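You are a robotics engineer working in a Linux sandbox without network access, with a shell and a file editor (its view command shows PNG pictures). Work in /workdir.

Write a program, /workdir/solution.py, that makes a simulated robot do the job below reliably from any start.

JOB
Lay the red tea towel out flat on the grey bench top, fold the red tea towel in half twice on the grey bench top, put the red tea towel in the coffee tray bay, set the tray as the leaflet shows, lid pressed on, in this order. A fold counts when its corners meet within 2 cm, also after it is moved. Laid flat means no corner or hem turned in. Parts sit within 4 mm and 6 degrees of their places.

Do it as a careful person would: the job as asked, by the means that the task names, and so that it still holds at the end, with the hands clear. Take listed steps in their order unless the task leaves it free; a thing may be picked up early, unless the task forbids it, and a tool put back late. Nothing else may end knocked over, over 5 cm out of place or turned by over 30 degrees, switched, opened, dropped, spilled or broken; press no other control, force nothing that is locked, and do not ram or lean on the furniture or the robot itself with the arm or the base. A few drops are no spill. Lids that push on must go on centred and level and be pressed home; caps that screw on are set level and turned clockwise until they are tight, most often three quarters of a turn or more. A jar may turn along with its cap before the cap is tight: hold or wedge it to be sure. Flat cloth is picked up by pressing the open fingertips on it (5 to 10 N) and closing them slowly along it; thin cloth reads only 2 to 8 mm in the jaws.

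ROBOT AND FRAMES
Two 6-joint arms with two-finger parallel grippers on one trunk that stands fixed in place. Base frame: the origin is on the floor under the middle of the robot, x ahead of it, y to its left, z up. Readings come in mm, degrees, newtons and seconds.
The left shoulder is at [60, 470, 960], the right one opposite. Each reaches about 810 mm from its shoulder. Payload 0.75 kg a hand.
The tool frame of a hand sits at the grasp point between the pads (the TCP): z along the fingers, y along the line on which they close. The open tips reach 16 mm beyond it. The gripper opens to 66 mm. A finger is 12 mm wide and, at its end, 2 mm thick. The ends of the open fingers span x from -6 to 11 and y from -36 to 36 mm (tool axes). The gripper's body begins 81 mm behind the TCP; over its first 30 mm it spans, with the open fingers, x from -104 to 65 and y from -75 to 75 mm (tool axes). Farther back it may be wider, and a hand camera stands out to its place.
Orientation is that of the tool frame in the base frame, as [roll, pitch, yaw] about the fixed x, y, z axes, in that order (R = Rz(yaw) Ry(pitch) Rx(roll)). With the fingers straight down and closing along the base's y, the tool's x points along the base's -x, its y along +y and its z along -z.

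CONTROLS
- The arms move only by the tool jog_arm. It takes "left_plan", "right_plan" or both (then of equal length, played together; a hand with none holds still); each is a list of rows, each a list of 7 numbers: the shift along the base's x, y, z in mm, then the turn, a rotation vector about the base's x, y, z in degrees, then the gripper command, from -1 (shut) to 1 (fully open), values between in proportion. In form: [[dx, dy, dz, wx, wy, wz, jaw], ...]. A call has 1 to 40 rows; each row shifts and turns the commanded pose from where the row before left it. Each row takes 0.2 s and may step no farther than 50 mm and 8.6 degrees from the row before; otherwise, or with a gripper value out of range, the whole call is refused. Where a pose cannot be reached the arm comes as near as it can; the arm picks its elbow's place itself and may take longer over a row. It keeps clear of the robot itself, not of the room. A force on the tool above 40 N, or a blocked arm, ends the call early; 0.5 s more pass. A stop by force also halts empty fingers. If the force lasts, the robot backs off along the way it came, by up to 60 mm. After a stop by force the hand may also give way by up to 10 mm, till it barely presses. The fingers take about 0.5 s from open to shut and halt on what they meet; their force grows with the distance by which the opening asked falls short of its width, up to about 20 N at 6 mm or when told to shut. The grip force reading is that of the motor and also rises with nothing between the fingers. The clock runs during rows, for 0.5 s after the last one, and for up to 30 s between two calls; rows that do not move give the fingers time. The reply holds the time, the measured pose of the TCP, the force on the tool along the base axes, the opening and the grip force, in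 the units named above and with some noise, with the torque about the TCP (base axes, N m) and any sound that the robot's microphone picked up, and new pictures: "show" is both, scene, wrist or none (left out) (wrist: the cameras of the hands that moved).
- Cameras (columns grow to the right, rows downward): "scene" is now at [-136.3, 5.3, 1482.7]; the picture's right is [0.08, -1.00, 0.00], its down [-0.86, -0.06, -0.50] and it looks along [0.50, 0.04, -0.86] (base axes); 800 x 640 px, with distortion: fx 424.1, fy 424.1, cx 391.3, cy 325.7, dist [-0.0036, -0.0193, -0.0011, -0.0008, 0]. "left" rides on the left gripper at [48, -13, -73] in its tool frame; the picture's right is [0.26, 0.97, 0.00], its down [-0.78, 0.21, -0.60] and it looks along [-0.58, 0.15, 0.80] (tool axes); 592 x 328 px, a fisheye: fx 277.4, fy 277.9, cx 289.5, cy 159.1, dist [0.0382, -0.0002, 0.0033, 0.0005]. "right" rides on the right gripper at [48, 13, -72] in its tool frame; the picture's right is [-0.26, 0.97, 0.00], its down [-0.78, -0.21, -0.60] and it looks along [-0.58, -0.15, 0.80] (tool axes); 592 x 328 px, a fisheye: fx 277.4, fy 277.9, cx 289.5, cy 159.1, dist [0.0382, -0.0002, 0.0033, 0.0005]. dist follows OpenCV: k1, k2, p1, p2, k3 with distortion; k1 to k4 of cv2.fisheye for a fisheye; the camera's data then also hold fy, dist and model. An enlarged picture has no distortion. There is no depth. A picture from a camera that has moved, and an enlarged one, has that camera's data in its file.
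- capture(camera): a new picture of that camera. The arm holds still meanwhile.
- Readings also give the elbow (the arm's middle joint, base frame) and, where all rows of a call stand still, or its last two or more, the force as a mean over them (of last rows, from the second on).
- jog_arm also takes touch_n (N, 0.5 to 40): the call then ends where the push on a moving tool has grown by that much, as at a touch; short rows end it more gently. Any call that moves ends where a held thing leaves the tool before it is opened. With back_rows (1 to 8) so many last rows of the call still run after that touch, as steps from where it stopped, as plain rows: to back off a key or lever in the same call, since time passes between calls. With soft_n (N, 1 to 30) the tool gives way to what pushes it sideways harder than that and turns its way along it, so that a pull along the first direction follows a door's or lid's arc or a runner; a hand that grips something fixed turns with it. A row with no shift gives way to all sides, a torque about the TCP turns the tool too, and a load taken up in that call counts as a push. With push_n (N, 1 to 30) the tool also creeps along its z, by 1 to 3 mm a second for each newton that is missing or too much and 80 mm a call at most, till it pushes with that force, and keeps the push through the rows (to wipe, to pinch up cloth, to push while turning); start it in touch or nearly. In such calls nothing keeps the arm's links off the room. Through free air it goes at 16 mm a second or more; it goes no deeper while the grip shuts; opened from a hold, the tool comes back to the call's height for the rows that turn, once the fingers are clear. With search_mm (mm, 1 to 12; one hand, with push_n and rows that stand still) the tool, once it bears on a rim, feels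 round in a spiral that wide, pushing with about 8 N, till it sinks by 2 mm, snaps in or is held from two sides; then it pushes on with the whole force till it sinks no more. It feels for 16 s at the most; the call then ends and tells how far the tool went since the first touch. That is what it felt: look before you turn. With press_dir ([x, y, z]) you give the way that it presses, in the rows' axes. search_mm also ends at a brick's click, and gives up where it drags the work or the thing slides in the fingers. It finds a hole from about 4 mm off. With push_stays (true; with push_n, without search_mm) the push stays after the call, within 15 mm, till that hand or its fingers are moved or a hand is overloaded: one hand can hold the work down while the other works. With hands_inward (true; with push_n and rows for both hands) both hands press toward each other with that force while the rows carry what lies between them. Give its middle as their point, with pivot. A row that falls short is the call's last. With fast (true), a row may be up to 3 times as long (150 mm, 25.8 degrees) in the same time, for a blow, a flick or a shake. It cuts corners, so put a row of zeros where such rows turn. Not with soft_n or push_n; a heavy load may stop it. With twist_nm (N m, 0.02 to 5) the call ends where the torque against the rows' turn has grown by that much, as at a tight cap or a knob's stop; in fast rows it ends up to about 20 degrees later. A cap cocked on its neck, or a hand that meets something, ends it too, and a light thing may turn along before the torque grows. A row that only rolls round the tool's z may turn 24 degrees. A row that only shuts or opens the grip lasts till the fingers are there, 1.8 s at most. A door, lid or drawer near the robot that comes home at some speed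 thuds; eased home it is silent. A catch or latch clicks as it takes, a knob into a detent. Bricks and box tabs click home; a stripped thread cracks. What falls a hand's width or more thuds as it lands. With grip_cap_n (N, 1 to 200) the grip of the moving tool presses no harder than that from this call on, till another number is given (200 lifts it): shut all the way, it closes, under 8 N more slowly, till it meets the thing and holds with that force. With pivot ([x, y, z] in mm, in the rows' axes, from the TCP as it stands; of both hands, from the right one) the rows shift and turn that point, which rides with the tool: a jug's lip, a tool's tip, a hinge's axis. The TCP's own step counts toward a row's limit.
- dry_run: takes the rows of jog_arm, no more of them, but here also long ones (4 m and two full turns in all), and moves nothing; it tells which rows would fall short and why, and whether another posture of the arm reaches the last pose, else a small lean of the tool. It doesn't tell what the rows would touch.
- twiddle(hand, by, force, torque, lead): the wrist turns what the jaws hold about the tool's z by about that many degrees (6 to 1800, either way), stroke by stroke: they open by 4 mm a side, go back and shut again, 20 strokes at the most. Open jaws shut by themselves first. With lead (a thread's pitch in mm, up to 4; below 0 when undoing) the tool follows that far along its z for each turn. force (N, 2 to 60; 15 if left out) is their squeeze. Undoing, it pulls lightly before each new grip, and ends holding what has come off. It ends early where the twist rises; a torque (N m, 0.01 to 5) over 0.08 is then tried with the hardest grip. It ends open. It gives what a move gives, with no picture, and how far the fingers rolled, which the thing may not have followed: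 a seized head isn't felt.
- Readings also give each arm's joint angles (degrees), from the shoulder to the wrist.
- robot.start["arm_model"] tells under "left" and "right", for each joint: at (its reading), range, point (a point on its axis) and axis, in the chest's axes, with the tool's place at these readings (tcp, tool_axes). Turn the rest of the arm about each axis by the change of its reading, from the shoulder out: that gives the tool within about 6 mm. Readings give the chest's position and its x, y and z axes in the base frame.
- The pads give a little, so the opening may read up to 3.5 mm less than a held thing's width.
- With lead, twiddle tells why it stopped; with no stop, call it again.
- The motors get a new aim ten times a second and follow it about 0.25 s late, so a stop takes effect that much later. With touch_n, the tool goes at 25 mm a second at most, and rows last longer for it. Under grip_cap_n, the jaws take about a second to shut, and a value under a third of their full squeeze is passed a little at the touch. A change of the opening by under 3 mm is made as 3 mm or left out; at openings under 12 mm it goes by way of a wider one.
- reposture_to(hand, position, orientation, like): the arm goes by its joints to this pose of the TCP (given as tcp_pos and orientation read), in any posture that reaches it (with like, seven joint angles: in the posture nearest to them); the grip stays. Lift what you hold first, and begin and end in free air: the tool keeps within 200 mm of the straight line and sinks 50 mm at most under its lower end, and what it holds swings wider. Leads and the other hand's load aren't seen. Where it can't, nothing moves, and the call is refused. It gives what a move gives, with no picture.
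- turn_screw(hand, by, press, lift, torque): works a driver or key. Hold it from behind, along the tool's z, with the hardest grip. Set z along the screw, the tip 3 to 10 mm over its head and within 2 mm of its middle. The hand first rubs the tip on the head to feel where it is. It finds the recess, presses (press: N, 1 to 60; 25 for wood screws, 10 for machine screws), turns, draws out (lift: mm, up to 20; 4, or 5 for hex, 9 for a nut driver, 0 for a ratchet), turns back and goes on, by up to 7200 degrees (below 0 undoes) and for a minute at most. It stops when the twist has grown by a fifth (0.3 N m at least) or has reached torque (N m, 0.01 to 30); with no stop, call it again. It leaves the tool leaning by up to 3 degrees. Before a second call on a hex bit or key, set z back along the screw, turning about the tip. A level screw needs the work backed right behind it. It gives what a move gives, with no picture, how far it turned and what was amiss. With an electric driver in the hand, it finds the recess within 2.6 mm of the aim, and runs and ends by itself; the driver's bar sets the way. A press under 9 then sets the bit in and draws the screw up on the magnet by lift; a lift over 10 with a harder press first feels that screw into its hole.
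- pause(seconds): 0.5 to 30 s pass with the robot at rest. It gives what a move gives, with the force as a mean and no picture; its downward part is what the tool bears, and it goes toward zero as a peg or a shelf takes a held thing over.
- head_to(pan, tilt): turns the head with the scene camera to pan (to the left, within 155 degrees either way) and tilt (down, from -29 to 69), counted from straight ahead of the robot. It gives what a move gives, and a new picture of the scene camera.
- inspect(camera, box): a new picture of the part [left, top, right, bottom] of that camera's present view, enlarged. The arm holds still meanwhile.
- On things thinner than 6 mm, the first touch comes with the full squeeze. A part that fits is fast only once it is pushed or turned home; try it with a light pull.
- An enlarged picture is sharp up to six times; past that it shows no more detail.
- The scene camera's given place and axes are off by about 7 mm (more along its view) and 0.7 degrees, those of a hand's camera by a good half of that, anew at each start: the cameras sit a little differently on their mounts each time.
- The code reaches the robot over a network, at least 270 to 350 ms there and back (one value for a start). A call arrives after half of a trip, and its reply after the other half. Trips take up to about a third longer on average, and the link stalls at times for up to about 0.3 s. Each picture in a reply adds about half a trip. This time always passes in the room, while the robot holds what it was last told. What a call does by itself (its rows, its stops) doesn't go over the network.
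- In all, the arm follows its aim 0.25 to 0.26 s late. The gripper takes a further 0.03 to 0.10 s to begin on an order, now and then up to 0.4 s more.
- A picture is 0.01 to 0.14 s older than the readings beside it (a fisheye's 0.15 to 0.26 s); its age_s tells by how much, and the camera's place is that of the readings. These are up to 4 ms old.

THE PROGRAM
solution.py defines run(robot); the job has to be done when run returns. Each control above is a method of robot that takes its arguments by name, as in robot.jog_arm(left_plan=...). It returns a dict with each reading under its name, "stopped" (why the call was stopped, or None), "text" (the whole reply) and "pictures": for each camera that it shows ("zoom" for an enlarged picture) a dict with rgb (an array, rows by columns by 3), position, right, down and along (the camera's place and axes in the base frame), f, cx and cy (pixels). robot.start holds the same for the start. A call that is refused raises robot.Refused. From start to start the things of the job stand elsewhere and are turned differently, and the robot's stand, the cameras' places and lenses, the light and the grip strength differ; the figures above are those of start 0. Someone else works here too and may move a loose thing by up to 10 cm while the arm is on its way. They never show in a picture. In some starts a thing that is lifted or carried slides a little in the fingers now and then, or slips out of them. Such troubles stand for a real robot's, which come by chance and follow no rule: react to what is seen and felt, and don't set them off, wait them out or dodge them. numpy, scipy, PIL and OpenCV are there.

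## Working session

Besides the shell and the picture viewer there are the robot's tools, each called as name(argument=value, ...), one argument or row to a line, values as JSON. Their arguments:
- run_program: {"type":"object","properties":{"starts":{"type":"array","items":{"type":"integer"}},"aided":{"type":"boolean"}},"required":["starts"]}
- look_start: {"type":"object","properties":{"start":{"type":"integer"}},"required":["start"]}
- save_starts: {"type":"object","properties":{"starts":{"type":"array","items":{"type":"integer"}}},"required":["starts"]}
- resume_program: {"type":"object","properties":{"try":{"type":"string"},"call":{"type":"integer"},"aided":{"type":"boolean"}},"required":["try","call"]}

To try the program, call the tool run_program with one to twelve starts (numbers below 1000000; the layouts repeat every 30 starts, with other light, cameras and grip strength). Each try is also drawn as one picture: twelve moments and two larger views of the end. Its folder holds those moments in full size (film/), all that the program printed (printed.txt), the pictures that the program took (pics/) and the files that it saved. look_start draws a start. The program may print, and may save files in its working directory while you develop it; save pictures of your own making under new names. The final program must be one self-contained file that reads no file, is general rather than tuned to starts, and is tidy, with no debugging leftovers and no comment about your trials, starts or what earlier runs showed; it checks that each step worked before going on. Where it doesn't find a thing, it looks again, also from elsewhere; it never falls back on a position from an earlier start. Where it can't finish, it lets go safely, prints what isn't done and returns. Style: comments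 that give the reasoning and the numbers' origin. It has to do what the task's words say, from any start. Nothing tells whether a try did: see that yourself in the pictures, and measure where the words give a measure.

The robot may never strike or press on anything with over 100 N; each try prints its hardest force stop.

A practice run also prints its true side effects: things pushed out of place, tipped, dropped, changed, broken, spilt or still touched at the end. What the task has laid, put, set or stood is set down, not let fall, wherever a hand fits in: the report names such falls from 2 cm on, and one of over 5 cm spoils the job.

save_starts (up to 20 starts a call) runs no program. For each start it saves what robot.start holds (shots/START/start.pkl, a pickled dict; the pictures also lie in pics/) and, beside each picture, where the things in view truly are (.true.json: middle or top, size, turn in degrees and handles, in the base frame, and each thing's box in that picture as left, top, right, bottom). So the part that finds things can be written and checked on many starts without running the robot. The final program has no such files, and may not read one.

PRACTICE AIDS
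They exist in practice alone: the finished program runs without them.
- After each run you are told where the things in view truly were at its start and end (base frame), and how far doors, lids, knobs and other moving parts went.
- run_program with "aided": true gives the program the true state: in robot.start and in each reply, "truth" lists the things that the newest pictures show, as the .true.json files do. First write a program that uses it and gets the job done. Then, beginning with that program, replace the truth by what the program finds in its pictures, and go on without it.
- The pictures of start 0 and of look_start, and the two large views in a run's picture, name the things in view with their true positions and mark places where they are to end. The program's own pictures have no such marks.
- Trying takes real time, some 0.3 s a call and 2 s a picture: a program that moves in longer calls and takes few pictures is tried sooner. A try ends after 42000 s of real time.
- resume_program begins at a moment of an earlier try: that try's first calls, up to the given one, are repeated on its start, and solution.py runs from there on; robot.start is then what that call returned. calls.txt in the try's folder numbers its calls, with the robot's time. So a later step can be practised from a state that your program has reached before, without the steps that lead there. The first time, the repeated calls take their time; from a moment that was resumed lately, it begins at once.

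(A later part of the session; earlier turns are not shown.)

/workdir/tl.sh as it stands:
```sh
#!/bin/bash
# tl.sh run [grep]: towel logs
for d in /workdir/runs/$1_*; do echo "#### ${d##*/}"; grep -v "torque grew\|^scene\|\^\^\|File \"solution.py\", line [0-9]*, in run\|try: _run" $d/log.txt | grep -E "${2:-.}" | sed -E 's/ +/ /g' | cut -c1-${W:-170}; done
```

run_program(
  starts=[60,65,67,69,70,72,73,74,75,76,77,78],
  aided=true,
)

```text
start 60: the program ran to its end; ended at 1301 s after 693 calls; force stops 0; side effects: ct towel is still touched; picture: runs/175_start60/film.png
truly, at the start (base frame, mm): red tea towel middle [454.0, 464.0, 760.0], its own corners [[468.0, 531.0, 741.0], [540.0, 422.0, 748.0], [477.0, 410.0, 784.0], [369.0, 550.0, 741.0]], 27% lying open; grey bench top top [625.0, 160.0, 740.0], turned -90.0 degrees; coffee tray bay top [445.0, 133.0, 745.0], turned -90.0 degrees; espresso cup middle [314.0, -205.0, 777.0], turned -88.0 degrees; espresso cup middle [398.0, -202.0, 777.0], turned -88.0 degrees; espresso cup middle [584.0, -310.0, 777.0], turned 0.0 degrees; espresso cup middle [396.0, -332.0, 775.0], turned -52.0 degrees; sugar pot middle [482.0, -199.0, 779.0], turned -88.0 degrees; milk flask middle [617.0, -209.0, 782.0], turned -23.0 degrees; sugar pot lid middle [485.0, -283.0, 762.0], turned -88.0 degrees; coffee tray middle [445.0, 50.0, 755.0], turned -90.0 degrees; crockery board middle [436.0, -243.0, 744.0], turned -88.0 degrees; leaflet middle [755.0, -30.0, 873.0], turned -90.0 degrees
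truly, at the end (base frame, mm): red tea towel middle [478.0, 118.0, 742.0], its own corners [[323.0, 306.0, 741.0], [371.0, -66.0, 741.0], [640.0, -58.0, 748.0], [603.0, 320.0, 741.0]], 96% lying open; grey bench top top [625.0, 160.0, 740.0], turned -90.0 degrees; coffee tray bay top [441.0, 679.0, 745.0], turned -96.0 degrees; espresso cup middle [314.0, -205.0, 777.0], turned -88.0 degrees; espresso cup middle [398.0, -202.0, 777.0], turned -88.0 degrees; espresso cup middle [584.0, -310.0, 777.0], turned 0.0 degrees; espresso cup middle [396.0, -332.0, 775.0], turned -52.0 degrees; sugar pot middle [482.0, -199.0, 779.0], turned -88.0 degrees; milk flask middle [617.0, -209.0, 782.0], turned -23.0 degrees; sugar pot lid middle [485.0, -283.0, 762.0], turned -88.0 degrees; crockery board middle [436.0, -243.0, 744.0], turned -88.0 degrees; leaflet middle [755.0, -30.0, 873.0], turned -90.0 degrees; coffee tray middle [431.0, 596.0, 755.0], turned -96.0 degrees
After 388 s, the near hem does not lie free. Starting the towel again.
After 1047 s, the first fold is askew (34 mm). Starting the towel again.

start 65: the program ran to its end; ended at 1302 s after 654 calls; force stops 0; side effects: ct towel is still touched; picture: runs/175_start65/film.png
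truly, at the start (base frame, mm): red tea towel middle [324.0, 334.0, 760.0], its own corners [[370.0, 402.0, 741.0], [414.0, 282.0, 761.0], [206.0, 214.0, 741.0], [286.0, 436.0, 742.0]], 29% lying open; grey bench top top [575.0, 10.0, 740.0], turned -90.0 degrees; coffee tray bay top [395.0, -17.0, 745.0], turned -90.0 degrees; espresso cup middle [265.0, -348.0, 777.0], turned -90.0 degrees; espresso cup middle [349.0, -348.0, 777.0], turned -90.0 degrees; espresso cup middle [265.0, -432.0, 777.0], turned -90.0 degrees; espresso cup middle [350.0, -441.0, 777.0], turned 134.0 degrees; sugar pot middle [433.0, -348.0, 779.0], turned -90.0 degrees; milk flask middle [532.0, -397.0, 786.0], turned -167.0 degrees; sugar pot lid middle [470.0, -477.0, 759.0], turned 105.0 degrees; coffee tray middle [395.0, -100.0, 755.0], turned -90.0 degrees; crockery board middle [385.0, -390.0, 744.0], turned -90.0 degrees; leaflet middle [711.0, -218.0, 873.0], turned -91.0 degrees
truly, at the end (base frame, mm): red tea towel middle [467.0, 24.0, 744.0], its own corners [[574.0, -193.0, 745.0], [546.0, 196.0, 758.0], [394.0, 247.0, 741.0], [286.0, -136.0, 741.0]], 81% lying open; grey bench top top [575.0, 10.0, 740.0], turned -90.0 degrees; coffee tray bay top [399.0, 529.0, 745.0], turned -91.0 degrees; espresso cup middle [265.0, -348.0, 777.0], turned -90.0 degrees; espresso cup middle [349.0, -348.0, 777.0], turned -90.0 degrees; espresso cup middle [265.0, -432.0, 777.0], turned -90.0 degrees; espresso cup middle [350.0, -441.0, 777.0], turned 134.0 degrees; sugar pot middle [433.0, -348.0, 779.0], turned -90.0 degrees; milk flask middle [532.0, -397.0, 786.0], turned -167.0 degrees; sugar pot lid middle [470.0, -477.0, 759.0], turned 105.0 degrees; leaflet middle [711.0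, -218.0, 873.0], turned -91.0 degrees; crockery board middle [385.0, -390.0, 744.0], turned -90.0 degrees; coffee tray middle [397.0, 445.0, 755.0], turned -91.0 degrees
After 1093 s, the fold came apart on the way (18 mm). Starting the towel again.

start 67: the program ran to its end; ended at 1302 s after 684 calls; force stops 0; side effects: ct towel is still touched; picture: runs/175_start67/film.png
truly, at the start (base frame, mm): red tea towel middle [429.0, 237.0, 763.0], its own corners [[457.0, 295.0, 756.0], [516.0, 193.0, 782.0], [414.0, 199.0, 805.0], [359.0, 314.0, 742.0]], 23% lying open; grey bench top top [575.0, -40.0, 740.0], turned -90.0 degrees; coffee tray bay top [395.0, -67.0, 745.0], turned -90.0 degrees; espresso cup middle [289.0, -430.0, 777.0], turned 126.0 degrees; espresso cup middle [364.0, -399.0, 777.0], turned -88.0 degrees; espresso cup middle [298.0, -531.0, 774.0], turned -76.0 degrees; espresso cup middle [387.0, -483.0, 777.0], turned -109.0 degrees; sugar pot middle [448.0, -396.0, 779.0], turned -88.0 degrees; milk flask middle [529.0, -394.0, 786.0], turned -88.0 degrees; sugar pot lid middle [487.0, -486.0, 762.0], turned 32.0 degrees; coffee tray middle [395.0, -150.0, 755.0], turned -90.0 degrees; crockery board middle [401.0, -440.0, 744.0], turned -88.0 degrees; leaflet middle [708.0, -238.0, 873.0], turned -91.0 degrees
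truly, at the end (base frame, mm): red tea towel middle [477.0, 21.0, 762.0], its own corners [[484.0, -189.0, 741.0], [621.0, 141.0, 741.0], [332.0, 136.0, 741.0], [413.0, -57.0, 741.0]], 54% lying open; grey bench top top [575.0, -40.0, 740.0], turned -90.0 degrees; coffee tray bay top [408.0, 491.0, 745.0], turned -85.0 degrees; espresso cup middle [289.0, -430.0, 777.0], turned 126.0 degrees; espresso cup middle [364.0, -399.0, 777.0], turned -88.0 degrees; espresso cup middle [298.0, -531.0, 774.0], turned -76.0 degrees; espresso cup middle [387.0, -483.0, 777.0], turned -109.0 degrees; milk flask middle [529.0, -394.0, 786.0], turned -88.0 degrees; coffee tray middle [415.0, 408.0, 755.0], turned -85.0 degrees; leaflet middle [708.0, -238.0, 873.0], turned -91.0 degrees
After 794 s, the second fold is askew (22 mm). Starting the towel again.

start 69: the program ran to its end; ended at 1300 s after 686 calls; force stops 0; side effects: none; picture: runs/175_start69/film.png
truly, at the start (base frame, mm): red tea towel middle [477.0, 296.0, 763.0], its own corners [[499.0, 344.0, 741.0], [571.0, 237.0, 761.0], [451.0, 289.0, 802.0], [436.0, 391.0, 741.0]], 27% lying open; grey bench top top [625.0, 10.0, 740.0], turned -90.0 degrees; coffee tray bay top [445.0, -17.0, 745.0], turned -90.0 degrees; espresso cup middle [315.0, -348.0, 777.0], turned -90.0 degrees; espresso cup middle [399.0, -348.0, 777.0], turned -90.0 degrees; espresso cup middle [323.0, -441.0, 777.0], turned -73.0 degrees; espresso cup middle [447.0, -428.0, 777.0], turned 95.0 degrees; sugar pot middle [483.0, -348.0, 779.0], turned -90.0 degrees; milk flask middle [546.0, -363.0, 786.0], turned 88.0 degrees; sugar pot lid middle [545.0, -440.0, 762.0], turned -10.0 degrees; coffee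 tray middle [445.0, -100.0, 755.0], turned -90.0 degrees; crockery board middle [435.0, -390.0, 744.0], turned -90.0 degrees
truly, at the end (base frame, mm): red tea towel middle [503.0, 4.0, 743.0], its own corners [[369.0, -192.0, 741.0], [374.0, 192.0, 741.0], [610.0, 205.0, 741.0], [664.0, -170.0, 743.0]], 87% lying open; grey bench top top [625.0, 10.0, 740.0], turned -90.0 degrees; espresso cup middle [315.0, -348.0, 777.0], turned -90.0 degrees; espresso cup middle [399.0, -348.0, 777.0], turned -90.0 degrees; espresso cup middle [323.0, -441.0, 777.0], turned -73.0 degrees; espresso cup middle [447.0, -428.0, 777.0], turned 95.0 degrees; sugar pot middle [483.0, -348.0, 779.0], turned -90.0 degrees; milk flask middle [546.0, -363.0, 786.0], turned 88.0 degrees; sugar pot lid middle [545.0, -440.0, 762.0], turned -10.0 degrees; crockery board middle [435.0, -390.0, 744.0], turned -90.0 degrees; leaflet middle [763.0, -198.0, 873.0], turned -91.0 degrees; coffee tray middle [446.0, 445.0, 755.0], turned -92.0 degrees
After 659 s, the first fold is askew (20 mm). Starting the towel again.

start 70: the program ran to its end; ended at 1301 s after 710 calls; force stops 0; side effects: ct towel is still touched; picture: runs/175_start70/film.png
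truly, at the start (base frame, mm): red tea towel middle [483.0, 353.0, 762.0], its own corners [[497.0, 419.0, 754.0], [570.0, 294.0, 763.0], [440.0, 199.0, 741.0], [410.0, 477.0, 743.0]], 33% lying open; grey bench top top [625.0, 60.0, 740.0], turned -90.0 degrees; coffee tray bay top [445.0, 33.0, 745.0], turned -90.0 degrees; espresso cup middle [321.0, -307.0, 777.0], turned -89.0 degrees; espresso cup middle [405.0, -305.0, 777.0], turned -89.0 degrees; espresso cup middle [323.0, -391.0, 777.0], turned -89.0 degrees; espresso cup middle [407.0, -389.0, 777.0], turned -89.0 degrees; sugar pot middle [489.0, -303.0, 779.0], turned -89.0 degrees; milk flask middle [595.0, -293.0, 786.0], turned -53.0 degrees; sugar pot lid middle [614.0, -390.0, 761.0], turned 87.0 degrees; coffee tray middle [445.0, -50.0, 755.0], turned -90.0 degrees; crockery board middle [442.0, -346.0, 744.0], turned -89.0 degrees
truly, at the end (base frame, mm): red tea towel middle [332.0, 24.0, 990.0], its own corners [[293.0, 23.0, 997.0], [314.0, -133.0, 1120.0], [280.0, -103.0, 877.0], [320.0, 216.0, 1095.0]], 30% lying open; grey bench top top [625.0, 60.0, 740.0], turned -90.0 degrees; coffee tray bay top [455.0, 587.0, 745.0], turned -89.0 degrees; espresso cup middle [321.0, -307.0, 777.0], turned -89.0 degrees; espresso cup middle [405.0, -305.0, 777.0], turned -89.0 degrees; espresso cup middle [323.0, -391.0, 777.0], turned -89.0 degrees; espresso cup middle [407.0, -389.0, 777.0], turned -89.0 degrees; sugar pot middle [489.0, -303.0, 779.0], turned -89.0 degrees; milk flask middle [595.0, -293.0, 786.0], turned -53.0 degrees; sugar pot lid middle [614.0, -390.0, 761.0], turned 87.0 degrees; crockery board middle [442.0, -346.0, 744.0], turned -89.0 degrees
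After 434 s, the first fold is askew (25 mm). Starting the towel again.
After 1162 s, the second fold is askew (63 mm). Starting the towel again.

start 72: the program ran to its end; ended at 1300 s after 674 calls; force stops 1, the hardest at 40 N; side effects: ct towel is still touched; picture: runs/175_start72/film.png
truly, at the start (base frame, mm): red tea towel middle [480.0, 386.0, 760.0], its own corners [[462.0, 492.0, 741.0], [593.0, 403.0, 756.0], [449.0, 352.0, 790.0], [386.0, 464.0, 742.0]], 29% lying open; grey bench top top [625.0, 110.0, 740.0], turned -90.0 degrees; coffee tray bay top [445.0, 83.0, 745.0], turned -90.0 degrees; espresso cup middle [321.0, -252.0, 777.0], turned -89.0 degrees; espresso cup middle [393.0, -281.0, 777.0], turned -176.0 degrees; espresso cup middle [322.0, -336.0, 777.0], turned -89.0 degrees; espresso cup middle [425.0, -363.0, 777.0], turned -113.0 degrees; sugar pot middle [489.0, -250.0, 779.0], turned -89.0 degrees; milk flask middle [571.0, -249.0, 786.0], turned -89.0 degrees; sugar pot lid middle [524.0, -348.0, 762.0], turned 120.0 degrees; coffee tray middle [445.0, 0.0, 755.0], turned -90.0 degrees; crockery board middle [441.0, -293.0, 744.0], turned -89.0 degrees
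truly, at the end (base frame, mm): red tea towel middle [470.0, 126.0, 745.0], its own corners [[659.0, 210.0, 743.0], [361.0, -37.0, 774.0], [374.0, -49.0, 768.0], [659.0, 210.0, 741.0]], 50% lying open; grey bench top top [625.0, 110.0, 740.0], turned -90.0 degrees; espresso cup middle [321.0, -252.0, 777.0], turned -89.0 degrees; espresso cup middle [393.0, -281.0, 777.0], turned -176.0 degrees; espresso cup middle [322.0, -336.0, 777.0], turned -89.0 degrees; espresso cup middle [425.0, -363.0, 777.0], turned -113.0 degrees; sugar pot middle [489.0, -250.0, 779.0], turned -89.0 degrees; milk flask middle [571.0, -249.0, 786.0], turned -89.0 degrees; sugar pot lid middle [524.0, -348.0, 762.0], turned 120.0 degrees; crockery board middle [441.0, -293.0, 744.0], turned -89.0 degrees; leaflet middle [755.0, -80.0, 873.0], turned -90.0 degrees
After 110 s, the towel left the fingers. Starting the towel again.

start 73: the program ran to its end; ended at 1302 s after 689 calls; force stops 0; side effects: none; picture: runs/175_start73/film.png
truly, at the start (base frame, mm): red tea towel middle [395.0, 299.0, 761.0], its own corners [[399.0, 365.0, 741.0], [497.0, 290.0, 760.0], [428.0, 177.0, 741.0], [333.0, 362.0, 742.0]], 28% lying open; grey bench top top [575.0, 60.0, 740.0], turned -90.0 degrees; coffee tray bay top [395.0, 33.0, 745.0], turned -90.0 degrees; espresso cup middle [268.0, -304.0, 777.0], turned -90.0 degrees; espresso cup middle [352.0, -304.0, 777.0], turned -90.0 degrees; espresso cup middle [267.0, -388.0, 777.0], turned -90.0 degrees; espresso cup middle [540.0, -391.0, 777.0], turned 71.0 degrees; sugar pot middle [436.0, -305.0, 779.0], turned -90.0 degrees; milk flask middle [550.0, -304.0, 786.0], turned 107.0 degrees; sugar pot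 lid middle [370.0, -379.0, 762.0], turned -8.0 degrees; coffee tray middle [395.0, -50.0, 755.0], turned -90.0 degrees; crockery board middle [387.0, -347.0, 744.0], turned -90.0 degrees
truly, at the end (base frame, mm): red tea towel middle [452.0, 27.0, 741.0], its own corners [[300.0, 220.0, 741.0], [329.0, -154.0, 741.0], [604.0, -166.0, 747.0], [585.0, 214.0, 751.0]], 99% lying open; grey bench top top [575.0, 60.0, 740.0], turned -90.0 degrees; coffee tray bay top [397.0, 577.0, 745.0], turned -90.0 degrees; espresso cup middle [268.0, -304.0, 777.0], turned -90.0 degrees; espresso cup middle [352.0, -304.0, 777.0], turned -90.0 degrees; espresso cup middle [267.0, -388.0, 777.0], turned -90.0 degrees; espresso cup middle [540.0, -391.0, 777.0], turned 71.0 degrees; sugar pot middle [436.0, -305.0, 779.0], turned -90.0 degrees; milk flask middle [550.0, -304.0, 786.0], turned 107.0 degrees; sugar pot lid middle [370.0, -379.0, 762.0], turned -8.0 degrees; crockery board middle [387.0, -347.0, 744.0], turned -90.0 degrees; leaflet middle [707.0, -130.0, 873.0], turned -90.0 degrees; coffee tray middle [397.0, 493.0, 755.0], turned -90.0 degrees
After 239 s, the near hem does not lie free. Starting the towel again.
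After 459 s, no tip of the triangle lies free. Starting the towel again.
After 525 s, no tip of the triangle lies free. Starting the towel again.
After 596 s, no tip of the triangle lies free. Starting the towel again.
After 663 s, no tip of the triangle lies free. Starting the towel again.
After 735 s, no tip of the triangle lies free. Starting the towel again.
After 804 s, no tip of the triangle lies free. Starting the towel again.

start 74: the program ran to its end; ended at 1303 s after 651 calls; force stops 0; side effects: none; picture: runs/175_start74/film.png
truly, at the start (base frame, mm): red tea towel middle [361.0, 406.0, 761.0], its own corners [[343.0, 476.0, 741.0], [465.0, 393.0, 754.0], [383.0, 259.0, 741.0], [231.0, 459.0, 741.0]], 32% lying open; grey bench top top [575.0, 110.0, 740.0], turned -90.0 degrees; coffee tray bay top [395.0, 83.0, 745.0], turned -90.0 degrees; espresso cup middle [284.0, -244.0, 777.0], turned -93.0 degrees; espresso cup middle [368.0, -248.0, 777.0], turned -93.0 degrees; espresso cup middle [280.0, -328.0, 777.0], turned -93.0 degrees; espresso cup middle [527.0, -349.0, 777.0], turned 119.0 degrees; sugar pot middle [452.0, -252.0, 779.0], turned -93.0 degrees; milk flask middle [526.0, -269.0, 786.0], turned 11.0 degrees; sugar pot lid middle [398.0, -335.0, 762.0], turned 111.0 degrees; coffee tray middle [395.0, 0.0, 755.0], turned -90.0 degrees; crockery board middle [402.0, -292.0, 744.0], turned -93.0 degrees
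truly, at the end (base frame, mm): red tea towel middle [459.0, 139.0, 744.0], its own corners [[461.0, 22.0, 744.0], [448.0, 24.0, 743.0], [451.0, 20.0, 741.0], [464.0, 36.0, 746.0]], 26% lying open; grey bench top top [575.0, 110.0, 740.0], turned -90.0 degrees; coffee tray bay top [397.0, 620.0, 745.0], turned -90.0 degrees; espresso cup middle [284.0, -244.0, 777.0], turned -93.0 degrees; espresso cup middle [368.0, -248.0, 777.0], turned -93.0 degrees; espresso cup middle [280.0, -328.0, 777.0], turned -93.0 degrees; espresso cup middle [527.0, -349.0, 777.0], turned 119.0 degrees; sugar pot middle [452.0, -252.0, 779.0], turned -93.0 degrees; milk flask middle [526.0, -269.0, 786.0], turned 11.0 degrees; sugar pot lid middle [398.0, -335.0, 762.0], turned 111.0 degrees; coffee tray middle [396.0, 537.0, 755.0], turned -90.0 degrees; leaflet middle [705.0, -80.0, 873.0], turned -90.0 degrees
After 679 s, the second fold is askew (40 mm). Starting the towel again.

start 75: the program ran to its end; ended at 1302 s after 693 calls; force stops 0; side effects: ct towel is still touched; picture: runs/175_start75/film.png
truly, at the start (base frame, mm): red tea towel middle [351.0, 300.0, 763.0], its own corners [[370.0, 366.0, 744.0], [452.0, 273.0, 756.0], [357.0, 255.0, 799.0], [272.0, 388.0, 741.0]], 28% lying open; grey bench top top [625.0, 10.0, 740.0], turned -90.0 degrees; coffee tray bay top [445.0, -17.0, 745.0], turned -90.0 degrees; espresso cup middle [321.0, -344.0, 777.0], turned -92.0 degrees; espresso cup middle [414.0, -377.0, 777.0], turned -96.0 degrees; espresso cup middle [595.0, -468.0, 777.0], turned 25.0 degrees; espresso cup middle [367.0, -477.0, 774.0], turned 23.0 degrees; sugar pot middle [516.0, -355.0, 779.0], turned 158.0 degrees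; milk flask middle [603.0, -350.0, 786.0], turned 72.0 degrees; sugar pot lid middle [457.0, -475.0, 760.0], turned -9.0 degrees; coffee tray middle [445.0, -100.0, 755.0], turned -90.0 degrees; crockery board middle [440.0, -391.0, 744.0], turned -92.0 degrees
truly, at the end (base frame, mm): red tea towel middle [368.0, -15.0, 1172.0], its own corners [[315.0, 20.0, 1036.0], [340.0, 8.0, 1424.0], [342.0, -80.0, 1164.0], [420.0, -49.0, 949.0]], 13% lying open; grey bench top top [625.0, 10.0, 740.0], turned -90.0 degrees; coffee tray bay top [436.0, 519.0, 745.0], turned -92.0 degrees; espresso cup middle [321.0, -344.0, 777.0], turned -92.0 degrees; espresso cup middle [414.0, -377.0, 777.0], turned -96.0 degrees; espresso cup middle [595.0, -468.0, 777.0], turned 25.0 degrees; espresso cup middle [367.0, -477.0, 774.0], turned 23.0 degrees; sugar pot middle [516.0, -355.0, 779.0], turned 158.0 degrees; milk flask middle [603.0, -350.0, 786.0], turned 72.0 degrees; sugar pot lid middle [457.0, -475.0, 760.0], turned -9.0 degrees
After 262 s, the towel left the fingers. Starting the towel again.
After 1005 s, the towel does not lie flat. Starting the towel again.

start 76: the program ran to its end; ended at 1301 s after 700 calls; force stops 0; side effects: ct towel is still touched; picture: runs/175_start76/film.png
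truly, at the start (base frame, mm): red tea towel middle [444.0, 357.0, 760.0], its own corners [[440.0, 426.0, 741.0], [535.0, 336.0, 753.0], [437.0, 191.0, 741.0], [344.0, 435.0, 741.0]], 30% lying open; grey bench top top [675.0, 110.0, 740.0], turned -90.0 degrees; coffee tray bay top [495.0, 83.0, 745.0], turned -90.0 degrees; espresso cup middle [363.0, -254.0, 777.0], turned -89.0 degrees; espresso cup middle [447.0, -253.0, 777.0], turned -89.0 degrees; espresso cup middle [364.0, -338.0, 777.0], turned -89.0 degrees; espresso cup middle [490.0, -333.0, 777.0], turned 130.0 degrees; sugar pot middle [531.0, -251.0, 779.0], turned -89.0 degrees; milk flask middle [662.0, -178.0, 778.0], turned 175.0 degrees; sugar pot lid middle [593.0, -338.0, 762.0], turned 79.0 degrees; crockery board middle [483.0, -294.0, 744.0], turned -89.0 degrees; coffee tray middle [495.0, 0.0, 755.0], turned -90.0 degrees
truly, at the end (base frame, mm): red tea towel middle [493.0, 72.0, 745.0], its own corners [[634.0, -125.0, 741.0], [630.0, 262.0, 749.0], [370.0, 276.0, 752.0], [387.0, -92.0, 783.0]], 90% lying open; grey bench top top [675.0, 110.0, 740.0], turned -90.0 degrees; espresso cup middle [363.0, -254.0, 777.0], turned -89.0 degrees; espresso cup middle [447.0, -253.0, 777.0], turned -89.0 degrees; espresso cup middle [364.0, -338.0, 777.0], turned -89.0 degrees; espresso cup middle [490.0, -333.0, 777.0], turned 130.0 degrees; sugar pot middle [531.0, -251.0, 779.0], turned -89.0 degrees; milk flask middle [662.0, -178.0, 778.0], turned 175.0 degrees; sugar pot lid middle [593.0, -338.0, 762.0], turned 79.0 degrees; crockery board middle [483.0, -294.0, 744.0], turned -89.0 degrees; coffee tray middle [494.0, 560.0, 755.0], turned -93.0 degrees; leaflet middle [805.0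, -80.0, 873.0], turned -90.0 degrees; worn feed tyre middle [435.0, 135.0, 345.0], turned 0.0 degrees
truly, parts that move: brown carton back bottom flap turns from 90 (shut) to 0 (open) degrees: 0 at the start, 0 to 0 on the way, 0 at the end; brown carton front bottom flap turns from 90 (shut) to 0 (open) degrees: 0 at the start, 0 to 0 on the way, 0 at the end; brown carton left bottom flap turns from 90 (shut) to 0 (open) degrees: 0 at the start, 0 to 0 on the way, 0 at the end; brown carton right bottom flap turns from 90 (shut) to 0 (open) degrees: -0 at the start, -0 to -0 on the way, -0 at the end
After 697 s, the first fold is askew (21 mm). Starting the towel again.

start 77: the program ran to its end; ended at 1302 s after 677 calls; force stops 0; side effects: ct towel is still touched; picture: runs/175_start77/film.png
truly, at the start (base frame, mm): red tea towel middle [438.0, 380.0, 763.0], its own corners [[461.0, 438.0, 743.0], [525.0, 335.0, 761.0], [442.0, 342.0, 772.0], [387.0, 479.0, 741.0]], 23% lying open; grey bench top top [625.0, 60.0, 740.0], turned -90.0 degrees; coffee tray bay top [445.0, 33.0, 745.0], turned -90.0 degrees; espresso cup middle [315.0, -298.0, 777.0], turned -90.0 degrees; espresso cup middle [399.0, -298.0, 777.0], turned -90.0 degrees; espresso cup middle [311.0, -426.0, 775.0], turned -83.0 degrees; espresso cup middle [399.0, -382.0, 777.0], turned -90.0 degrees; sugar pot middle [483.0, -298.0, 779.0], turned -90.0 degrees; milk flask middle [619.0, -324.0, 782.0], turned -11.0 degrees; sugar pot lid middle [589.0, -404.0, 762.0], turned -79.0 degrees; coffee tray middle [445.0, -50.0, 755.0], turned -90.0 degrees; crockery board middle [435.0, -340.0, 744.0], turned -90.0 degrees
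truly, at the end (base frame, mm): red tea towel middle [370.0, 37.0, 1207.0], its own corners [[387.0, 28.0, 1018.0], [414.0, 65.0, 1167.0], [398.0, 25.0, 1207.0], [361.0, -57.0, 1215.0]], 14% lying open; grey bench top top [625.0, 60.0, 740.0], turned -90.0 degrees; coffee tray bay top [452.0, 585.0, 745.0], turned -89.0 degrees; espresso cup middle [315.0, -298.0, 777.0], turned -90.0 degrees; espresso cup middle [399.0, -298.0, 777.0], turned -90.0 degrees; espresso cup middle [311.0, -426.0, 775.0], turned -83.0 degrees; espresso cup middle [399.0, -382.0, 777.0], turned -90.0 degrees; sugar pot middle [483.0, -298.0, 779.0], turned -90.0 degrees; milk flask middle [619.0, -324.0, 782.0], turned -11.0 degrees; sugar pot lid middle [589.0, -404.0, 762.0], turned -79.0 degrees
After 279 s, the near hem does not lie free. Starting the towel again.
After 1218 s, the corners do not meet (20 mm). Starting the towel again.

start 78: the program ran to its end; ended at 1303 s after 708 calls; force stops 0; side effects: ct towel is still touched; picture: runs/175_start78/film.png
truly, at the start (base frame, mm): red tea towel middle [395.0, 253.0, 760.0], its own corners [[438.0, 349.0, 759.0], [505.0, 202.0, 766.0], [366.0, 200.0, 802.0], [330.0, 336.0, 741.0]], 30% lying open; grey bench top top [625.0, 10.0, 740.0], turned -90.0 degrees; coffee tray bay top [445.0, -17.0, 745.0], turned -90.0 degrees; espresso cup middle [305.0, -371.0, 777.0], turned -178.0 degrees; espresso cup middle [399.0, -343.0, 777.0], turned -91.0 degrees; espresso cup middle [590.0, -422.0, 777.0], turned 148.0 degrees; espresso cup middle [397.0, -427.0, 777.0], turned -91.0 degrees; sugar pot middle [496.0, -336.0, 779.0], turned -180.0 degrees; milk flask middle [565.0, -347.0, 786.0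], turned -91.0 degrees; sugar pot lid middle [481.0, -429.0, 762.0], turned -91.0 degrees; coffee tray middle [445.0, -100.0, 755.0], turned -90.0 degrees; crockery board middle [434.0, -386.0, 744.0], turned -91.0 degrees; leaflet middle [755.0, -180.0, 873.0], turned -90.0 degrees
truly, at the end (base frame, mm): red tea towel middle [455.0, -3.0, 745.0], its own corners [[585.0, 205.0, 741.0], [598.0, -183.0, 741.0], [381.0, -204.0, 797.0], [296.0, 164.0, 757.0]], 88% lying open; grey bench top top [625.0, 10.0, 740.0], turned -90.0 degrees; espresso cup middle [305.0, -371.0, 777.0], turned -178.0 degrees; espresso cup middle [399.0, -343.0, 777.0], turned -91.0 degrees; espresso cup middle [590.0, -422.0, 777.0], turned 148.0 degrees; espresso cup middle [397.0, -427.0, 777.0], turned -91.0 degrees; sugar pot middle [496.0, -336.0, 779.0], turned -180.0 degrees; milk flask middle [565.0, -347.0, 786.0], turned -91.0 degrees; sugar pot lid middle [481.0, -429.0, 762.0], turned -91.0 degrees; crockery board middle [434.0, -386.0, 744.0], turned -91.0 degrees; leaflet middle [755.0, -180.0, 873.0], turned -90.0 degrees
After 499 s, the first fold is askew (43 mm). Starting the towel again.
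```

```bash
cd /workdir; W=150 ./tl.sh 175 "UNDONE|FOLD|CHECK|STOWED|ALL DONE|CUT|Error|LOST|sides short|LONG HEM|NEAR HEM|BAY UV" | grep -v "true"
```

```text
#### 175_start60
190 LONG HEM 354.9
 sides short [76.6 -9.8 94.5 -3.5] blunt [ 2.3 4. 17.9 4.1] ang [137. 88. 67. 94.] area 0.765 4
205 UNDONE t=388 the near hem does not lie free 
311 LONG HEM 589.9
 sides short [-3.2 29. 0.5 -5.4] blunt [1. 2.7 2. 5.6] ang [92. 85. 96. 78.] area 0.958 4
434 NEAR HEM 815.5
 sides short [ 3. -1.1 -2.4 2.3] blunt [1.4 1.1 3.6 1.4] ang [ 94. 88. 87. 101.] area 1.001 4
564 FOLD1 t=1047 492,-41,1 482,343,2 492,334,1 461,-54,1 top 19 open 0.52 GAP 13.0 34.0
566 CHECK 34 the first fold i
566 UNDONE t=1047 the first fold is askew (34 mm) 
674 LONG HEM 1250.9
 sides short [ 5.3 8.1 -2.5 7.2] blunt [ 3.9 10.9 3.3 3.7] ang [ 88. 115. 87. 87.] area 0.979 5
CUT
#### 175_start65
138 LONG HEM 268.2
 sides short [-7. 2.5 53.1 34.9] blunt [1.4 3.4 0. 3.8] ang [91. 91. 5. 85.] area 0.830 4
232 NEAR HEM 456.2
 sides short [-7.1 -5.3 36. 37.1] blunt [2.6 1.1 1.6 1.4] ang [94. 88. 84. 87.] area 0.883 4
328 NEAR HEM 637.0
 sides short [-6. -4.1 -1.9 -1.9] blunt [1.3 3. 3.8 1. ] ang [92. 89. 86. 93.] area 1.016 4
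448 FOLD1 t=855 478,202,1 471,-185,1 466,-191,4 480,198,5 top 10 open 0.52 GAP 6.0 8.0
450 CHECK 11 the first fold i
508 FOLD2 t=983 UV (0 0 1) (1 -1 8) (15 3 1) (-6 -3 3) top 25 MAX 22
509 CHECK 15 the second fold 
551 BAY UV (0 0 7) (5 1 13) (16 6 7) (-5 -1 8) top 32 MAX 22
552 CHECK 18 the fold came ap
552 UNDONE t=1093 the fold came apart on the way (18 mm) 
646 LONG HEM 1281.3
CUT
#### 175_start67
103 LONG HEM 207.6
 sides short [14.6 10. 1.5 3.6] blunt [2.1 9.5 1.4 4.7] ang [ 93. 112. 91. 94.] area 0.977 5
197 NEAR HEM 386.6
 sides short [-1.1 0.5 -0.3 1.2] blunt [1.8 1.6 2.1 2.4] ang [92. 96. 87. 96.] area 1.002 4
361 FOLD1 t=663 492,213,1 481,-177,8 483,-179,12 495,212,2 top 12 open 0.52 GAP 3.0 5.0
363 CHECK 4 the first fold i
422 FOLD2 t=794 UV (0 0 1) (-9 11 7) (7 11 3) (-6 -6 2) top 27 MAX 21
423 CHECK 22 the second fold 
423 UNDONE t=794 the second fold is askew (22 mm) 
594 LONG HEM 1126.7
 sides short [-0.1 9.2 0. 0.8] blunt [ 2.7 1.7 2.1 11.8] ang [ 85. 91. 100. 75.] area 0.968 4
CUT
#### 175_start69
101 LONG HEM 206.6
 sides short [-9.3 -4.5 78.6 -0.9] blunt [2.5 3.1 8.6 1.8] ang [89. 90. 73. 87.] area 0.867 4
207 NEAR HEM 400.6
 sides short [-8.5 6.9 0.3 1.2] blunt [1.2 1. 2.8 2.3] ang [90. 88. 89. 91.] area 0.994 4
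351 FOLD1 t=659 482,185,1 448,-206,1 465,-200,2 480,188,2 top 20 open 0.52 GAP 4.0 18.0
353 CHECK 20 the first fold i
353 UNDONE t=659 the first fold is askew (20 mm) 
455 LONG HEM 860.0
 sides short [-3.8 28.9 75.3 3.3] blunt [2.7 3.1 3.6 3.1] ang [92. 90. 91. 96.] area 0.878 4
548 NEAR HEM 1033.8
 sides short [-0.3 -1.1 39.9 39.8] blunt [2.4 2.2 2.1 2.4] ang [87. 93. 90. 85.] area 0.860 4
654 NEAR HEM 1222.7
 sides short [-6.5 9.6 5.8 5.2] blunt [2.4 1.3 1.7 1.1] ang [ 91. 96. 106. 91.] area 0.994 5
CUT
#### 175_start70
103 LONG HEM 207.6
 sides short [ 4.1 10. -1.7 1.9] blunt [2. 0.9 2.3 1.2] ang [91. 93. 88. 99.] area 0.985 4
235 FOLD1 t=434 490,225,5 468,-153,1 473,-155,4 470,232,2 top 20 open 0.50 GAP 6.0 21.0
237 CHECK 25 the first fold i
237 UNDONE t=433 the first fold is askew (25 mm) 
414 LONG HEM 774.3
 sides short [ 0.2 10.2 -2.7 0.3] blunt [1.7 0.4 3.6 2.9] ang [92. 92. 89. 93.] area 0.987 4
574 FOLD1 t=1034 502,216,6 475,-161,1 476,-162,8 498,220,6 top 14 open 0.51 GAP 6.0 7.0
576 CHECK 7 the first fold i
634 FOLD2 t=1161 UV (0 0 5) (-61 3 10) (-47 1 24) (4 5 5) top 39 MAX 65
635 CHECK 63 the second fold 
635 UNDONE t=1161 the second fold is askew (63 mm) 
CUT
#### 175_start72
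50 UNDONE t=109 the towel left the fingers 
196 LONG HEM 402.9
 sides short [-1.4 40.9 6.3 0.5] blunt [8.6 2. 4.5 1.9] ang [ 93. 91. 87. 103.] area 0.947 5
320 NEAR HEM 624.5
 sides short [ 6.6 12.3 -8.8 2. ] blunt [4.5 2.3 8. 1. ] ang [86. 93. 83. 99.] area 0.981 4
416 NEAR HEM 806.3
 sides short [ 2. -0.2 -1.5 -0.4] blunt [10. 0.5 2.2 2. ] ang [93. 94. 91. 90.] area 1.004 4
510 NEAR HEM 985.8
 sides short [-2.2 2.3 -7.3 -0.7] blunt [1.1 1.7 5.7 3.1] ang [92. 86. 91. 94.] area 1.008 4
640 FOLD1 t=1213 477,251,4 474,-140,3 481,-140,1 479,251,1 top 13 open 0.52 GAP 4.0 7.0
642 CHECK 2 the first fold i
CUT
#### 175_start73
104 LONG HEM 208.4
 sides short [51.9 6.1 -2.5 10.6] blunt [ 1.5 5.1 9.6 13.3] ang [ 88. 118. 89. 42.] area 0.870 4
119 UNDONE t=239 the near hem does not lie free 
255 UNDONE t=459 no tip of the triangle lies free 
286 UNDONE t=524 no tip of the triangle lies free 
319 UNDONE t=596 no tip of the triangle lies free 
352 UNDONE t=662 no tip of the triangle lies free 
393 UNDONE t=734 no tip of the triangle lies free 
428 UNDONE t=803 no tip of the triangle lies free 
487 LONG HEM 920.7
 sides short [ 6.3 42.8 -1.1 28.5] blunt [1.3 8. 9.2 0. ] ang [ 88. 118. 95. 12.] area 0.874 5
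577 NEAR HEM 1090.7
 sides short [ 6.6 19.4 7.6 -2.8] blunt [7. 4.6 5.8 4.3] ang [108. 80. 92. 114.] area 0.986 4
673 NEAR HEM 1263.2
 sides short [10.7 3. -0.3 -0.9] blunt [1.2 7. 5.7 2.1] ang [ 95. 118. 98. 87.] area 1.008 5
CUT
#### 175_start74
129 LONG HEM 265.5
 sides short [-0.6 1. -1.5 -2.7] blunt [2.2 1.8 2.6 3.7] ang [85. 89. 87. 85.] area 0.988 4
289 FOLD1 t=545 487,-106,19 492,273,4 492,277,1 501,-110,1 top 22 open 0.50 GAP 5.0 23.0
291 CHECK 7 the first fold i
350 FOLD2 t=679 UV (0 0 1) (-18 -21 4) (-14 -21 1) (-7 15 6) top 32 MAX 38
351 CHECK 40 the second fold 
351 UNDONE t=679 the second fold is askew (40 mm) 
449 LONG HEM 874.6
 sides short [ 0.6 6.4 0. -5.8] blunt [1.4 1.7 1.2 1.4] ang [90. 96. 86. 86.] area 0.987 4
574 FOLD1 t=1103 472,-127,4 473,262,4 477,261,1 475,-122,2 top 11 open 0.50 GAP 5.0 6.0
576 CHECK 3 the first fold i
634 FOLD2 t=1237 UV (5 10 4) (-4 0 3) (0 0 1) (-5 20 6) top 21 MAX 22
635 CHECK 18 the second fold 
CUT
#### 175_start75
125 LONG HEM 253.3
129 UNDONE t=262 the towel left the fingers 
176 LONG HEM 372.5
 sides short [-1.2 19.1 -3.9 65.6] blunt [1.7 1.4 1.6 3.8] ang [ 86. 93. 93. 105.] area 0.923 4
267 NEAR HEM 547.6
 sides short [-5.4 -1.8 34.9 35.2] blunt [1.2 2.2 2.1 1.6] ang [94. 86. 84. 87.] area 0.879 4
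401 NEAR HEM 789.8
 sides short [-3. -2.4 32.5 62.7] blunt [ 1.6 2.2 1.1 10.4] ang [ 87. 94. 89. 110.] area 0.878 4
497 NEAR HEM 972.0
 sides short [-3. 6.1 -3.7 -1.6] blunt [1.6 3.4 2. 7.9] ang [93. 95. 92. 85.] area 1.014 4
512 UNDONE t=1005 the towel does not lie flat 
CUT
#### 175_start76
151 LONG HEM 285.0
 sides short [-3. -1.3 33. 36.6] blunt [4.6 2.4 1.7 3.2] ang [86. 90. 75. 88.] area 0.859 4
248 NEAR HEM 466.4
 sides short [-2.4 -4.1 1.3 2.1] blunt [2.5 1. 4.2 2.8] ang [92. 96. 86. 96.] area 1.007 4
386 FOLD1 t=697 495,278,1 473,-112,1 490,-102,3 477,284,13 top 19 open 0.52 GAP 20.0 22.0
388 CHECK 21 the first fold i
388 UNDONE t=697 the first fold is askew (21 mm) 
518 LONG HEM 953.6
 sides short [-4. 9.8 49.2 15.4] blunt [ 2.3 2.7 10.7 4.7] ang [92. 95. 69. 83.] area 0.849 4
610 NEAR HEM 1129.0
 sides short [-2.5 -3.5 -4.7 5.4] blunt [1.8 9. 2.3 3.2] ang [90. 93. 78. 91.] area 0.998 4
CUT
#### 175_start77
119 LONG HEM 244.9
 sides short [57.3 9.7 -7.2 44.6] blunt [ 1. 3.6 11.6 0. ] ang [91. 90. 85. 22.] area 0.744 5
135 UNDONE t=278 the near hem does not lie free 
289 LONG HEM 556.8
 sides short [ -4.5 54.2 172.9 -19.5] blunt [ 6.8 2.9 0. 13.4] ang [109. 90. 145. 49.] area 0.733 5
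385 NEAR HEM 737.1
 sides short [ 2. 1.5 -2. 8.6] blunt [1.1 4.1 3.9 2.9] ang [86. 99. 99. 93.] area 0.998 4
522 FOLD1 t=962 481,225,17 496,-151,3 493,-162,2 476,220,10 top 17 open 0.51 GAP 10.0 11.0
524 CHECK 13 the first fold i
585 FOLD2 t=1093 UV (6 -3 13) (9 7 10) (8 12 10) (0 0 9) top 15 MAX 15
586 CHECK 15 the second fold 
626 BAY UV (-3 -14 16) (0 0 12) (-9 1 14) (-7 -14 13) top 47 MAX 17
627 CHECK 12 the fold came ap
633 CHECK 20 the corners do n
633 UNDONE t=1217 the corners do not meet (20 mm) 
CUT
#### 175_start78
131 LONG HEM 264.8
 sides short [ 3.6 3.2 -6.8 0.8] blunt [1.9 3.6 2.5 1.7] ang [92. 96. 90. 90.] area 1.002 4
273 FOLD1 t=499 478,-192,5 504,185,3 496,194,3 479,-177,17 top 17 open 0.50 GAP 12.0 19.0
275 CHECK 43 the first fold i
275 UNDONE t=499 the first fold is askew (43 mm) 
368 LONG HEM 689.7
 sides short [-2.4 0.7 28.1 70.3] blunt [2.5 1.8 3.2 1.9] ang [124. 95. 87. 135.] area 0.964 6
504 NEAR HEM 925.9
 sides short [-1.4 1.9 28.9 -3.8] blunt [1.9 2.2 3.3 1.9] ang [ 91. 94. 117. 90.] area 0.972 6
610 NEAR HEM 1118.3
 sides short [ 0.5 1.7 -5.4 -2.6] blunt [5.2 2.6 2.9 1.4] ang [109. 92. 78. 99.] area 1.016 4
CUT
```

```bash
cd /workdir; for f in cloth spread fold see core things crock main; do cp dev/$f.py dev/${f}_175.py; done; W=110 ./tl.sh 170 "UNDONE|STOWED|ALL DONE|CUT|Error|LOST|sides short|LONG HEM" | cut -c1-100; echo; diff dev/spread_170.py dev/spread_171.py | grep -v '#D'; diff dev/cloth_170.py dev/cloth_171.py | grep -v '#D'; ls -d runs/171_*
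```

```text
#### 170_start41
112 LONG HEM 217.5
 sides short [-5. 14.6 -4.6 0.6] blunt [3.7 1. 4. 2.8] ang [84. 92. 85. 97.] area 0.981 4
337 STOWED 692.3
#### 170_start42
66 UNDONE t=149 the towel left the fingers 
158 LONG HEM 338.8
 sides short [-2.7 4.7 0.8 3.1] blunt [1.2 1. 2.1 1.3] ang [89. 95. 80. 93.] area 0.987 4
394 STOWED 829.7
CUT
#### 170_start43
139 LONG HEM 278.5
 sides short [16.9 39.5 -0.9 -0.1] blunt [2.3 5.8 2.2 1.7] ang [114. 94. 80. 91.] area 0.961 4
 sides short [18. 2.1 -3.6 -9.7] blunt [8.8 1.8 0.2 6.9] ang [104. 90. 89. 86.] area 0.993 4
 sides short [ -2.6 7.6 -12. 0.3] blunt [2. 5.2 5.3 2.7] ang [92. 93. 91. 90.] area 1.007 4
431 UNDONE t=849 the first fold is askew (18 mm) 
570 UNDONE t=1121 the cloth could not be pinched 
644 LONG HEM 1277.9
 sides short [29.1 57.2 98.2 30.9] blunt [9.9 4. 2.5 3.2] ang [109. 85. 111. 84.] area 0.705 5
CUT
#### 170_start44
105 LONG HEM 208.6
 sides short [ -5.1 9.9 1.8 -10.3] blunt [3.4 2. 1. 0.5] ang [87. 90. 93. 85.] area 0.984 4
336 STOWED 671.5
ALL DONE 1197.3
#### 170_start45
115 LONG HEM 234.2
 sides short [-5.2 17.1 -7.5 1.8] blunt [1.8 0.9 6.8 3.9] ang [91. 93. 83. 90.] area 0.984 4
 sides short [-5.2 5.8 -1.1 0.8] blunt [4.3 3.7 1.6 1.8] ang [83. 89. 98. 95.] area 1.001 4
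429 STOWED 864.3
CUT
#### 170_start46
99 LONG HEM 217.9
 sides short [-7.1 3. 70.9 33.4] blunt [1.2 1.2 9.4 0.8] ang [92. 91. 72. 89.] area 0.818 4
 sides short [-5.5 -4.5 35.9 38.7] blunt [4.3 6.6 2.4 6.5] ang [ 88. 100. 86. 71.] area 0.863 4
249 UNDONE t=526 a corner could not be scooped up 
329 LONG HEM 685.2
 sides short [-4.9 13.2 -3.4 34. ] blunt [2. 8.4 4.5 4.8] ang [ 90. 105. 89. 69.] area 0.942 4
394 UNDONE t=826 a corner could not be scooped up 
471 LONG HEM 989.8
 sides short [55.8 40.7 -8.4 12.3] blunt [2.2 2.8 2.3 0. ] ang [ 89. 126. 89. 32.] area 0.829 6
484 UNDONE t=1021 the near hem does not lie free 
575 LONG HEM 1209.2
 sides short [-3.8 7.9 -1.4 10.9] blunt [3.7 3. 6.9 6.6] ang [ 92. 104. 85. 77.] area 0.984 4
639 UNDONE t=1349 a corner could not be scooped up 
CUT
#### 170_start47
83 UNDONE t=164 no tip of the triangle lies free 
151 LONG HEM 297.1
 sides short [-5.2 32.4 62.5 33.3] blunt [1.7 2.1 4.9 0.3] ang [ 94. 93. 107. 89.] area 0.823 4
 sides short [-6.9 11.1 31.4 3.6] blunt [3. 6.7 3.4 2.2] ang [85. 96. 83. 91.] area 0.927 4
 sides short [-6.2 6.9 -4.1 -2.2] blunt [1.8 1.9 2.6 2.7] ang [91. 93. 99. 97.] area 1.015 4
483 UNDONE t=901 the first fold is askew (75 mm) 
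576 LONG HEM 1088.9
 sides short [-3.4 18.7 5.3 -4.1] blunt [1.3 1.8 8.4 4.4] ang [91. 93. 73. 89.] area 0.961 4
 sides short [-6.8 6. 31.5 -2.7] blunt [3. 2.6 3.5 2.9] ang [86. 92. 82. 90.] area 0.926 4
CUT
#### 170_start48
65 UNDONE t=148 the towel left the fingers 
94 UNDONE t=210 the towel left the fingers 
111 UNDONE t=239 the towel is not in sight 
129 UNDONE t=268 the towel is not in sight 
147 UNDONE t=298 the towel is not in sight 
165 UNDONE t=327 the towel is not in sight 
183 UNDONE t=357 the towel is not in sight 
201 UNDONE t=386 the towel is not in sight 
219 UNDONE t=416 the towel is not in sight 
237 UNDONE t=445 the towel is not in sight 
255 UNDONE t=475 the towel is not in sight 
273 UNDONE t=505 the towel is not in sight 
291 UNDONE t=534 the towel is not in sight 
309 UNDONE t=564 the towel is not in sight 
327 UNDONE t=594 the towel is not in sight 
345 UNDONE t=623 the towel is not in sight 
363 UNDONE t=653 the towel is not in sight 
381 UNDONE t=682 the towel is not in sight 
399 UNDONE t=712 the towel is not in sight 
417 UNDONE t=741 the towel is not in sight 
435 UNDONE t=770 the towel is not in sight 
453 UNDONE t=800 the towel is not in sight 
471 UNDONE t=829 the towel is not in sight 
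489 UNDONE t=859 the towel is not in sight 
507 UNDONE t=888 the towel is not in sight 
525 UNDONE t=918 the towel is not in sight 
543 UNDONE t=948 the towel is not in sight 
561 UNDONE t=977 the towel is not in sight 
579 UNDONE t=1007 the towel is not in sight 
597 UNDONE t=1036 the towel is not in sight 
615 UNDONE t=1066 the towel is not in sight 
633 UNDONE t=1095 the towel is not in sight 
651 UNDONE t=1125 the towel is not in sight 
669 UNDONE t=1154 the towel is not in sight 
687 UNDONE t=1184 the towel is not in sight 
705 UNDONE t=1214 the towel is not in sight 
723 UNDONE t=1243 the towel is not in sight 
741 UNDONE t=1273 the towel is not in sight 
759 UNDONE t=1302 the towel is not in sight 
777 UNDONE t=1331 the towel is not in sight 
#### 170_start49
154 LONG HEM 279.9
 sides short [-1.5 11.7 -1. -0.3] blunt [2.3 1.4 2.6 2.9] ang [89. 93. 87. 94.] area 0.983 4
350 UNDONE t=667 it lies out of reach 
444 LONG HEM 853.4
 sides short [-3.7 10. 25.9 -3.1] blunt [3.7 3.2 0. 1.4] ang [ 89. 86. 153. 87.] area 0.926 5
 sides short [-2.1 2. 35.2 35.5] blunt [0.4 0.4 0.9 4.1] ang [91. 87. 88. 81.] area 0.861 4
 sides short [-6.6 0.6 34.8 34.1] blunt [2.1 4.8 2.1 3.8] ang [92. 90. 85. 80.] area 0.869 4
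 sides short [-2.8 -4. 36. 33.6] blunt [3. 1.8 1.6 1.5] ang [93. 87. 87. 87.] area 0.882 4
711 UNDONE t=1392 the towel does not lie flat 
CUT
#### 170_start50
108 LONG HEM 218.5
 sides short [-6.4 3.3 59.5 -1. ] blunt [1. 2.9 1.2 2.6] ang [95. 89. 82. 86.] area 0.915 4
 sides short [-7.2 9.6 1.8 -2.6] blunt [1.8 1.9 4. 5.1] ang [93. 89. 91. 94.] area 0.998 4
371 UNDONE t=753 the second fold is askew (25 mm) 
469 LONG HEM 950.1
 sides short [-8.7 -1.1 3.6 1. ] blunt [2.5 1.2 0.9 2.9] ang [90. 91. 95. 87.] area 0.999 4
CUT
#### 170_start51
63 UNDONE t=138 the towel left the fingers 
159 LONG HEM 330.5
 sides short [-6. 48.1 -3.8 -7. ] blunt [ 1.5 3.2 2.1 10.7] ang [89. 90. 97. 89.] area 0.935 5
 sides short [ 0.1 2.4 3.1 -4.5] blunt [1.4 6.1 4.3 1.8] ang [ 94. 93. 101. 90.] area 1.007 4
457 STOWED 945.8
CUT
#### 170_start52
65 UNDONE t=140 the towel left the fingers 
160 LONG HEM 327.0
 sides short [-8.2 0.8 75.8 14.1] blunt [1.9 7.6 8.4 0.7] ang [ 90. 104. 120. 92.] area 0.937 4
 sides short [ 0.3 -1.4 -2.1 -5.2] blunt [1.7 1.5 1.1 3.2] ang [92. 90. 93. 88.] area 1.008 4
477 UNDONE t=973 the corners do not meet (20 mm) 
574 LONG HEM 1158.5
 sides short [-5.4 2.8 54. 32. ] blunt [6.5 2.9 3. 4.1] ang [94. 96. 83. 84.] area 0.842 4
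 sides short [-3.6 1.3 -2.4 -5.9] blunt [3. 1.3 5.9 5. ] ang [91. 89. 87. 89.] area 1.002 4
CUT

117c117,118
<     holder.go(*reaching(holder, at_height(holder.tips, max(holder.tips[2], 1020)), holder.R), step=25)
---
>     x, y, z = holder.tips
>     holder.go(*reaching(holder, vec(x, min(y, 380), max(z, 1020)), holder.R), step=25)   # away from the bench's end, in case it slips
134,135c135
<         hand_over(bot, holder, taker)
<         holder = taker
---
>         holder = hand_over(bot, holder, taker, length)
194,195c194,198
<     pair.splay = 0      # for room beside the crockery
<     pair.go(at(40, hang - 32, 0), at(hang - 22, 30, 0), at(hang - 4, 11, 5), step=15)
---
>     pair.span, pair.splay = span + PULL, 0      # upright, for room beside the crockery
>     pair.go(at(40, hang - 32, 0), at(hang - 30, 30, 0), at(hang - 12, 15, 0), step=15)
>     pair.span = span
>     pair.go(at(hang - 4, 11), step=8)
230a234
283a288
6a7,8
> # The hands may truly be 25 mm closer than they read, and a slack hem flops back. The cloth takes that much stretch at 2 N.
> PULL = 25
145c147
---
149a152
156c159
<             holder.go(*reaching(holder, holder.tips + 15 * (hem.leg + hem.inward + UP), holder.R), step=8)
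---
>             holder.go(*reaching(holder, holder.tips + 15 * (hem.leg + UP), holder.R), step=8)
287,289c290,295
< def hand_over(bot, holder, taker):
<     """The holder lets go, beside the other hand so that the towel falls clear of it."""
<     high, low = vec(360, 110 * holder.side, 1300), vec(360, 110 * taker.side, 1200)
---
> def hand_over(bot, holder, taker, length):
>     """The holder lets go, as far beside the other hand as the cloth between them allows, so that it falls clear.
> 
>     Returns the hand that has the towel then."""
>     middle, half = vec(360, 0, 1250), vec(0, 0.91 * holder.side, 0.41) * np.clip(0.38 * length, 40, 120)
>     high, low = middle + half, middle - half
291,294c297,303
<     holder.grip(FULL_WIDTH)
<     holder.go(holder.p - 90 * toward(holder.bearing(high)))
<     p = vec(380, 60 * taker.side, 1320)
<     taker.swing(p, taker.radial(p, 20))
---
>     giver, keeper = (holder, taker) if holding(taker) else (taker, holder)
>     giver.grip(FULL_WIDTH)
>     giver.go(giver.p - 90 * toward(giver.bearing(giver.p)) + vec(0, 110 * giver.side - giver.p[1], 0))
>     p = vec(380, 60 * keeper.side, 1320)
>     keeper.swing(p, keeper.radial(p, 20))
>     keep(keeper)
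>     return keeper
runs/171_start27
runs/171_start30
runs/171_start33
runs/171_start35
runs/171_start42
runs/171_start43
runs/171_start46
runs/171_start47
runs/171_start48
runs/171_start49
runs/171_start50
runs/171_start51
```

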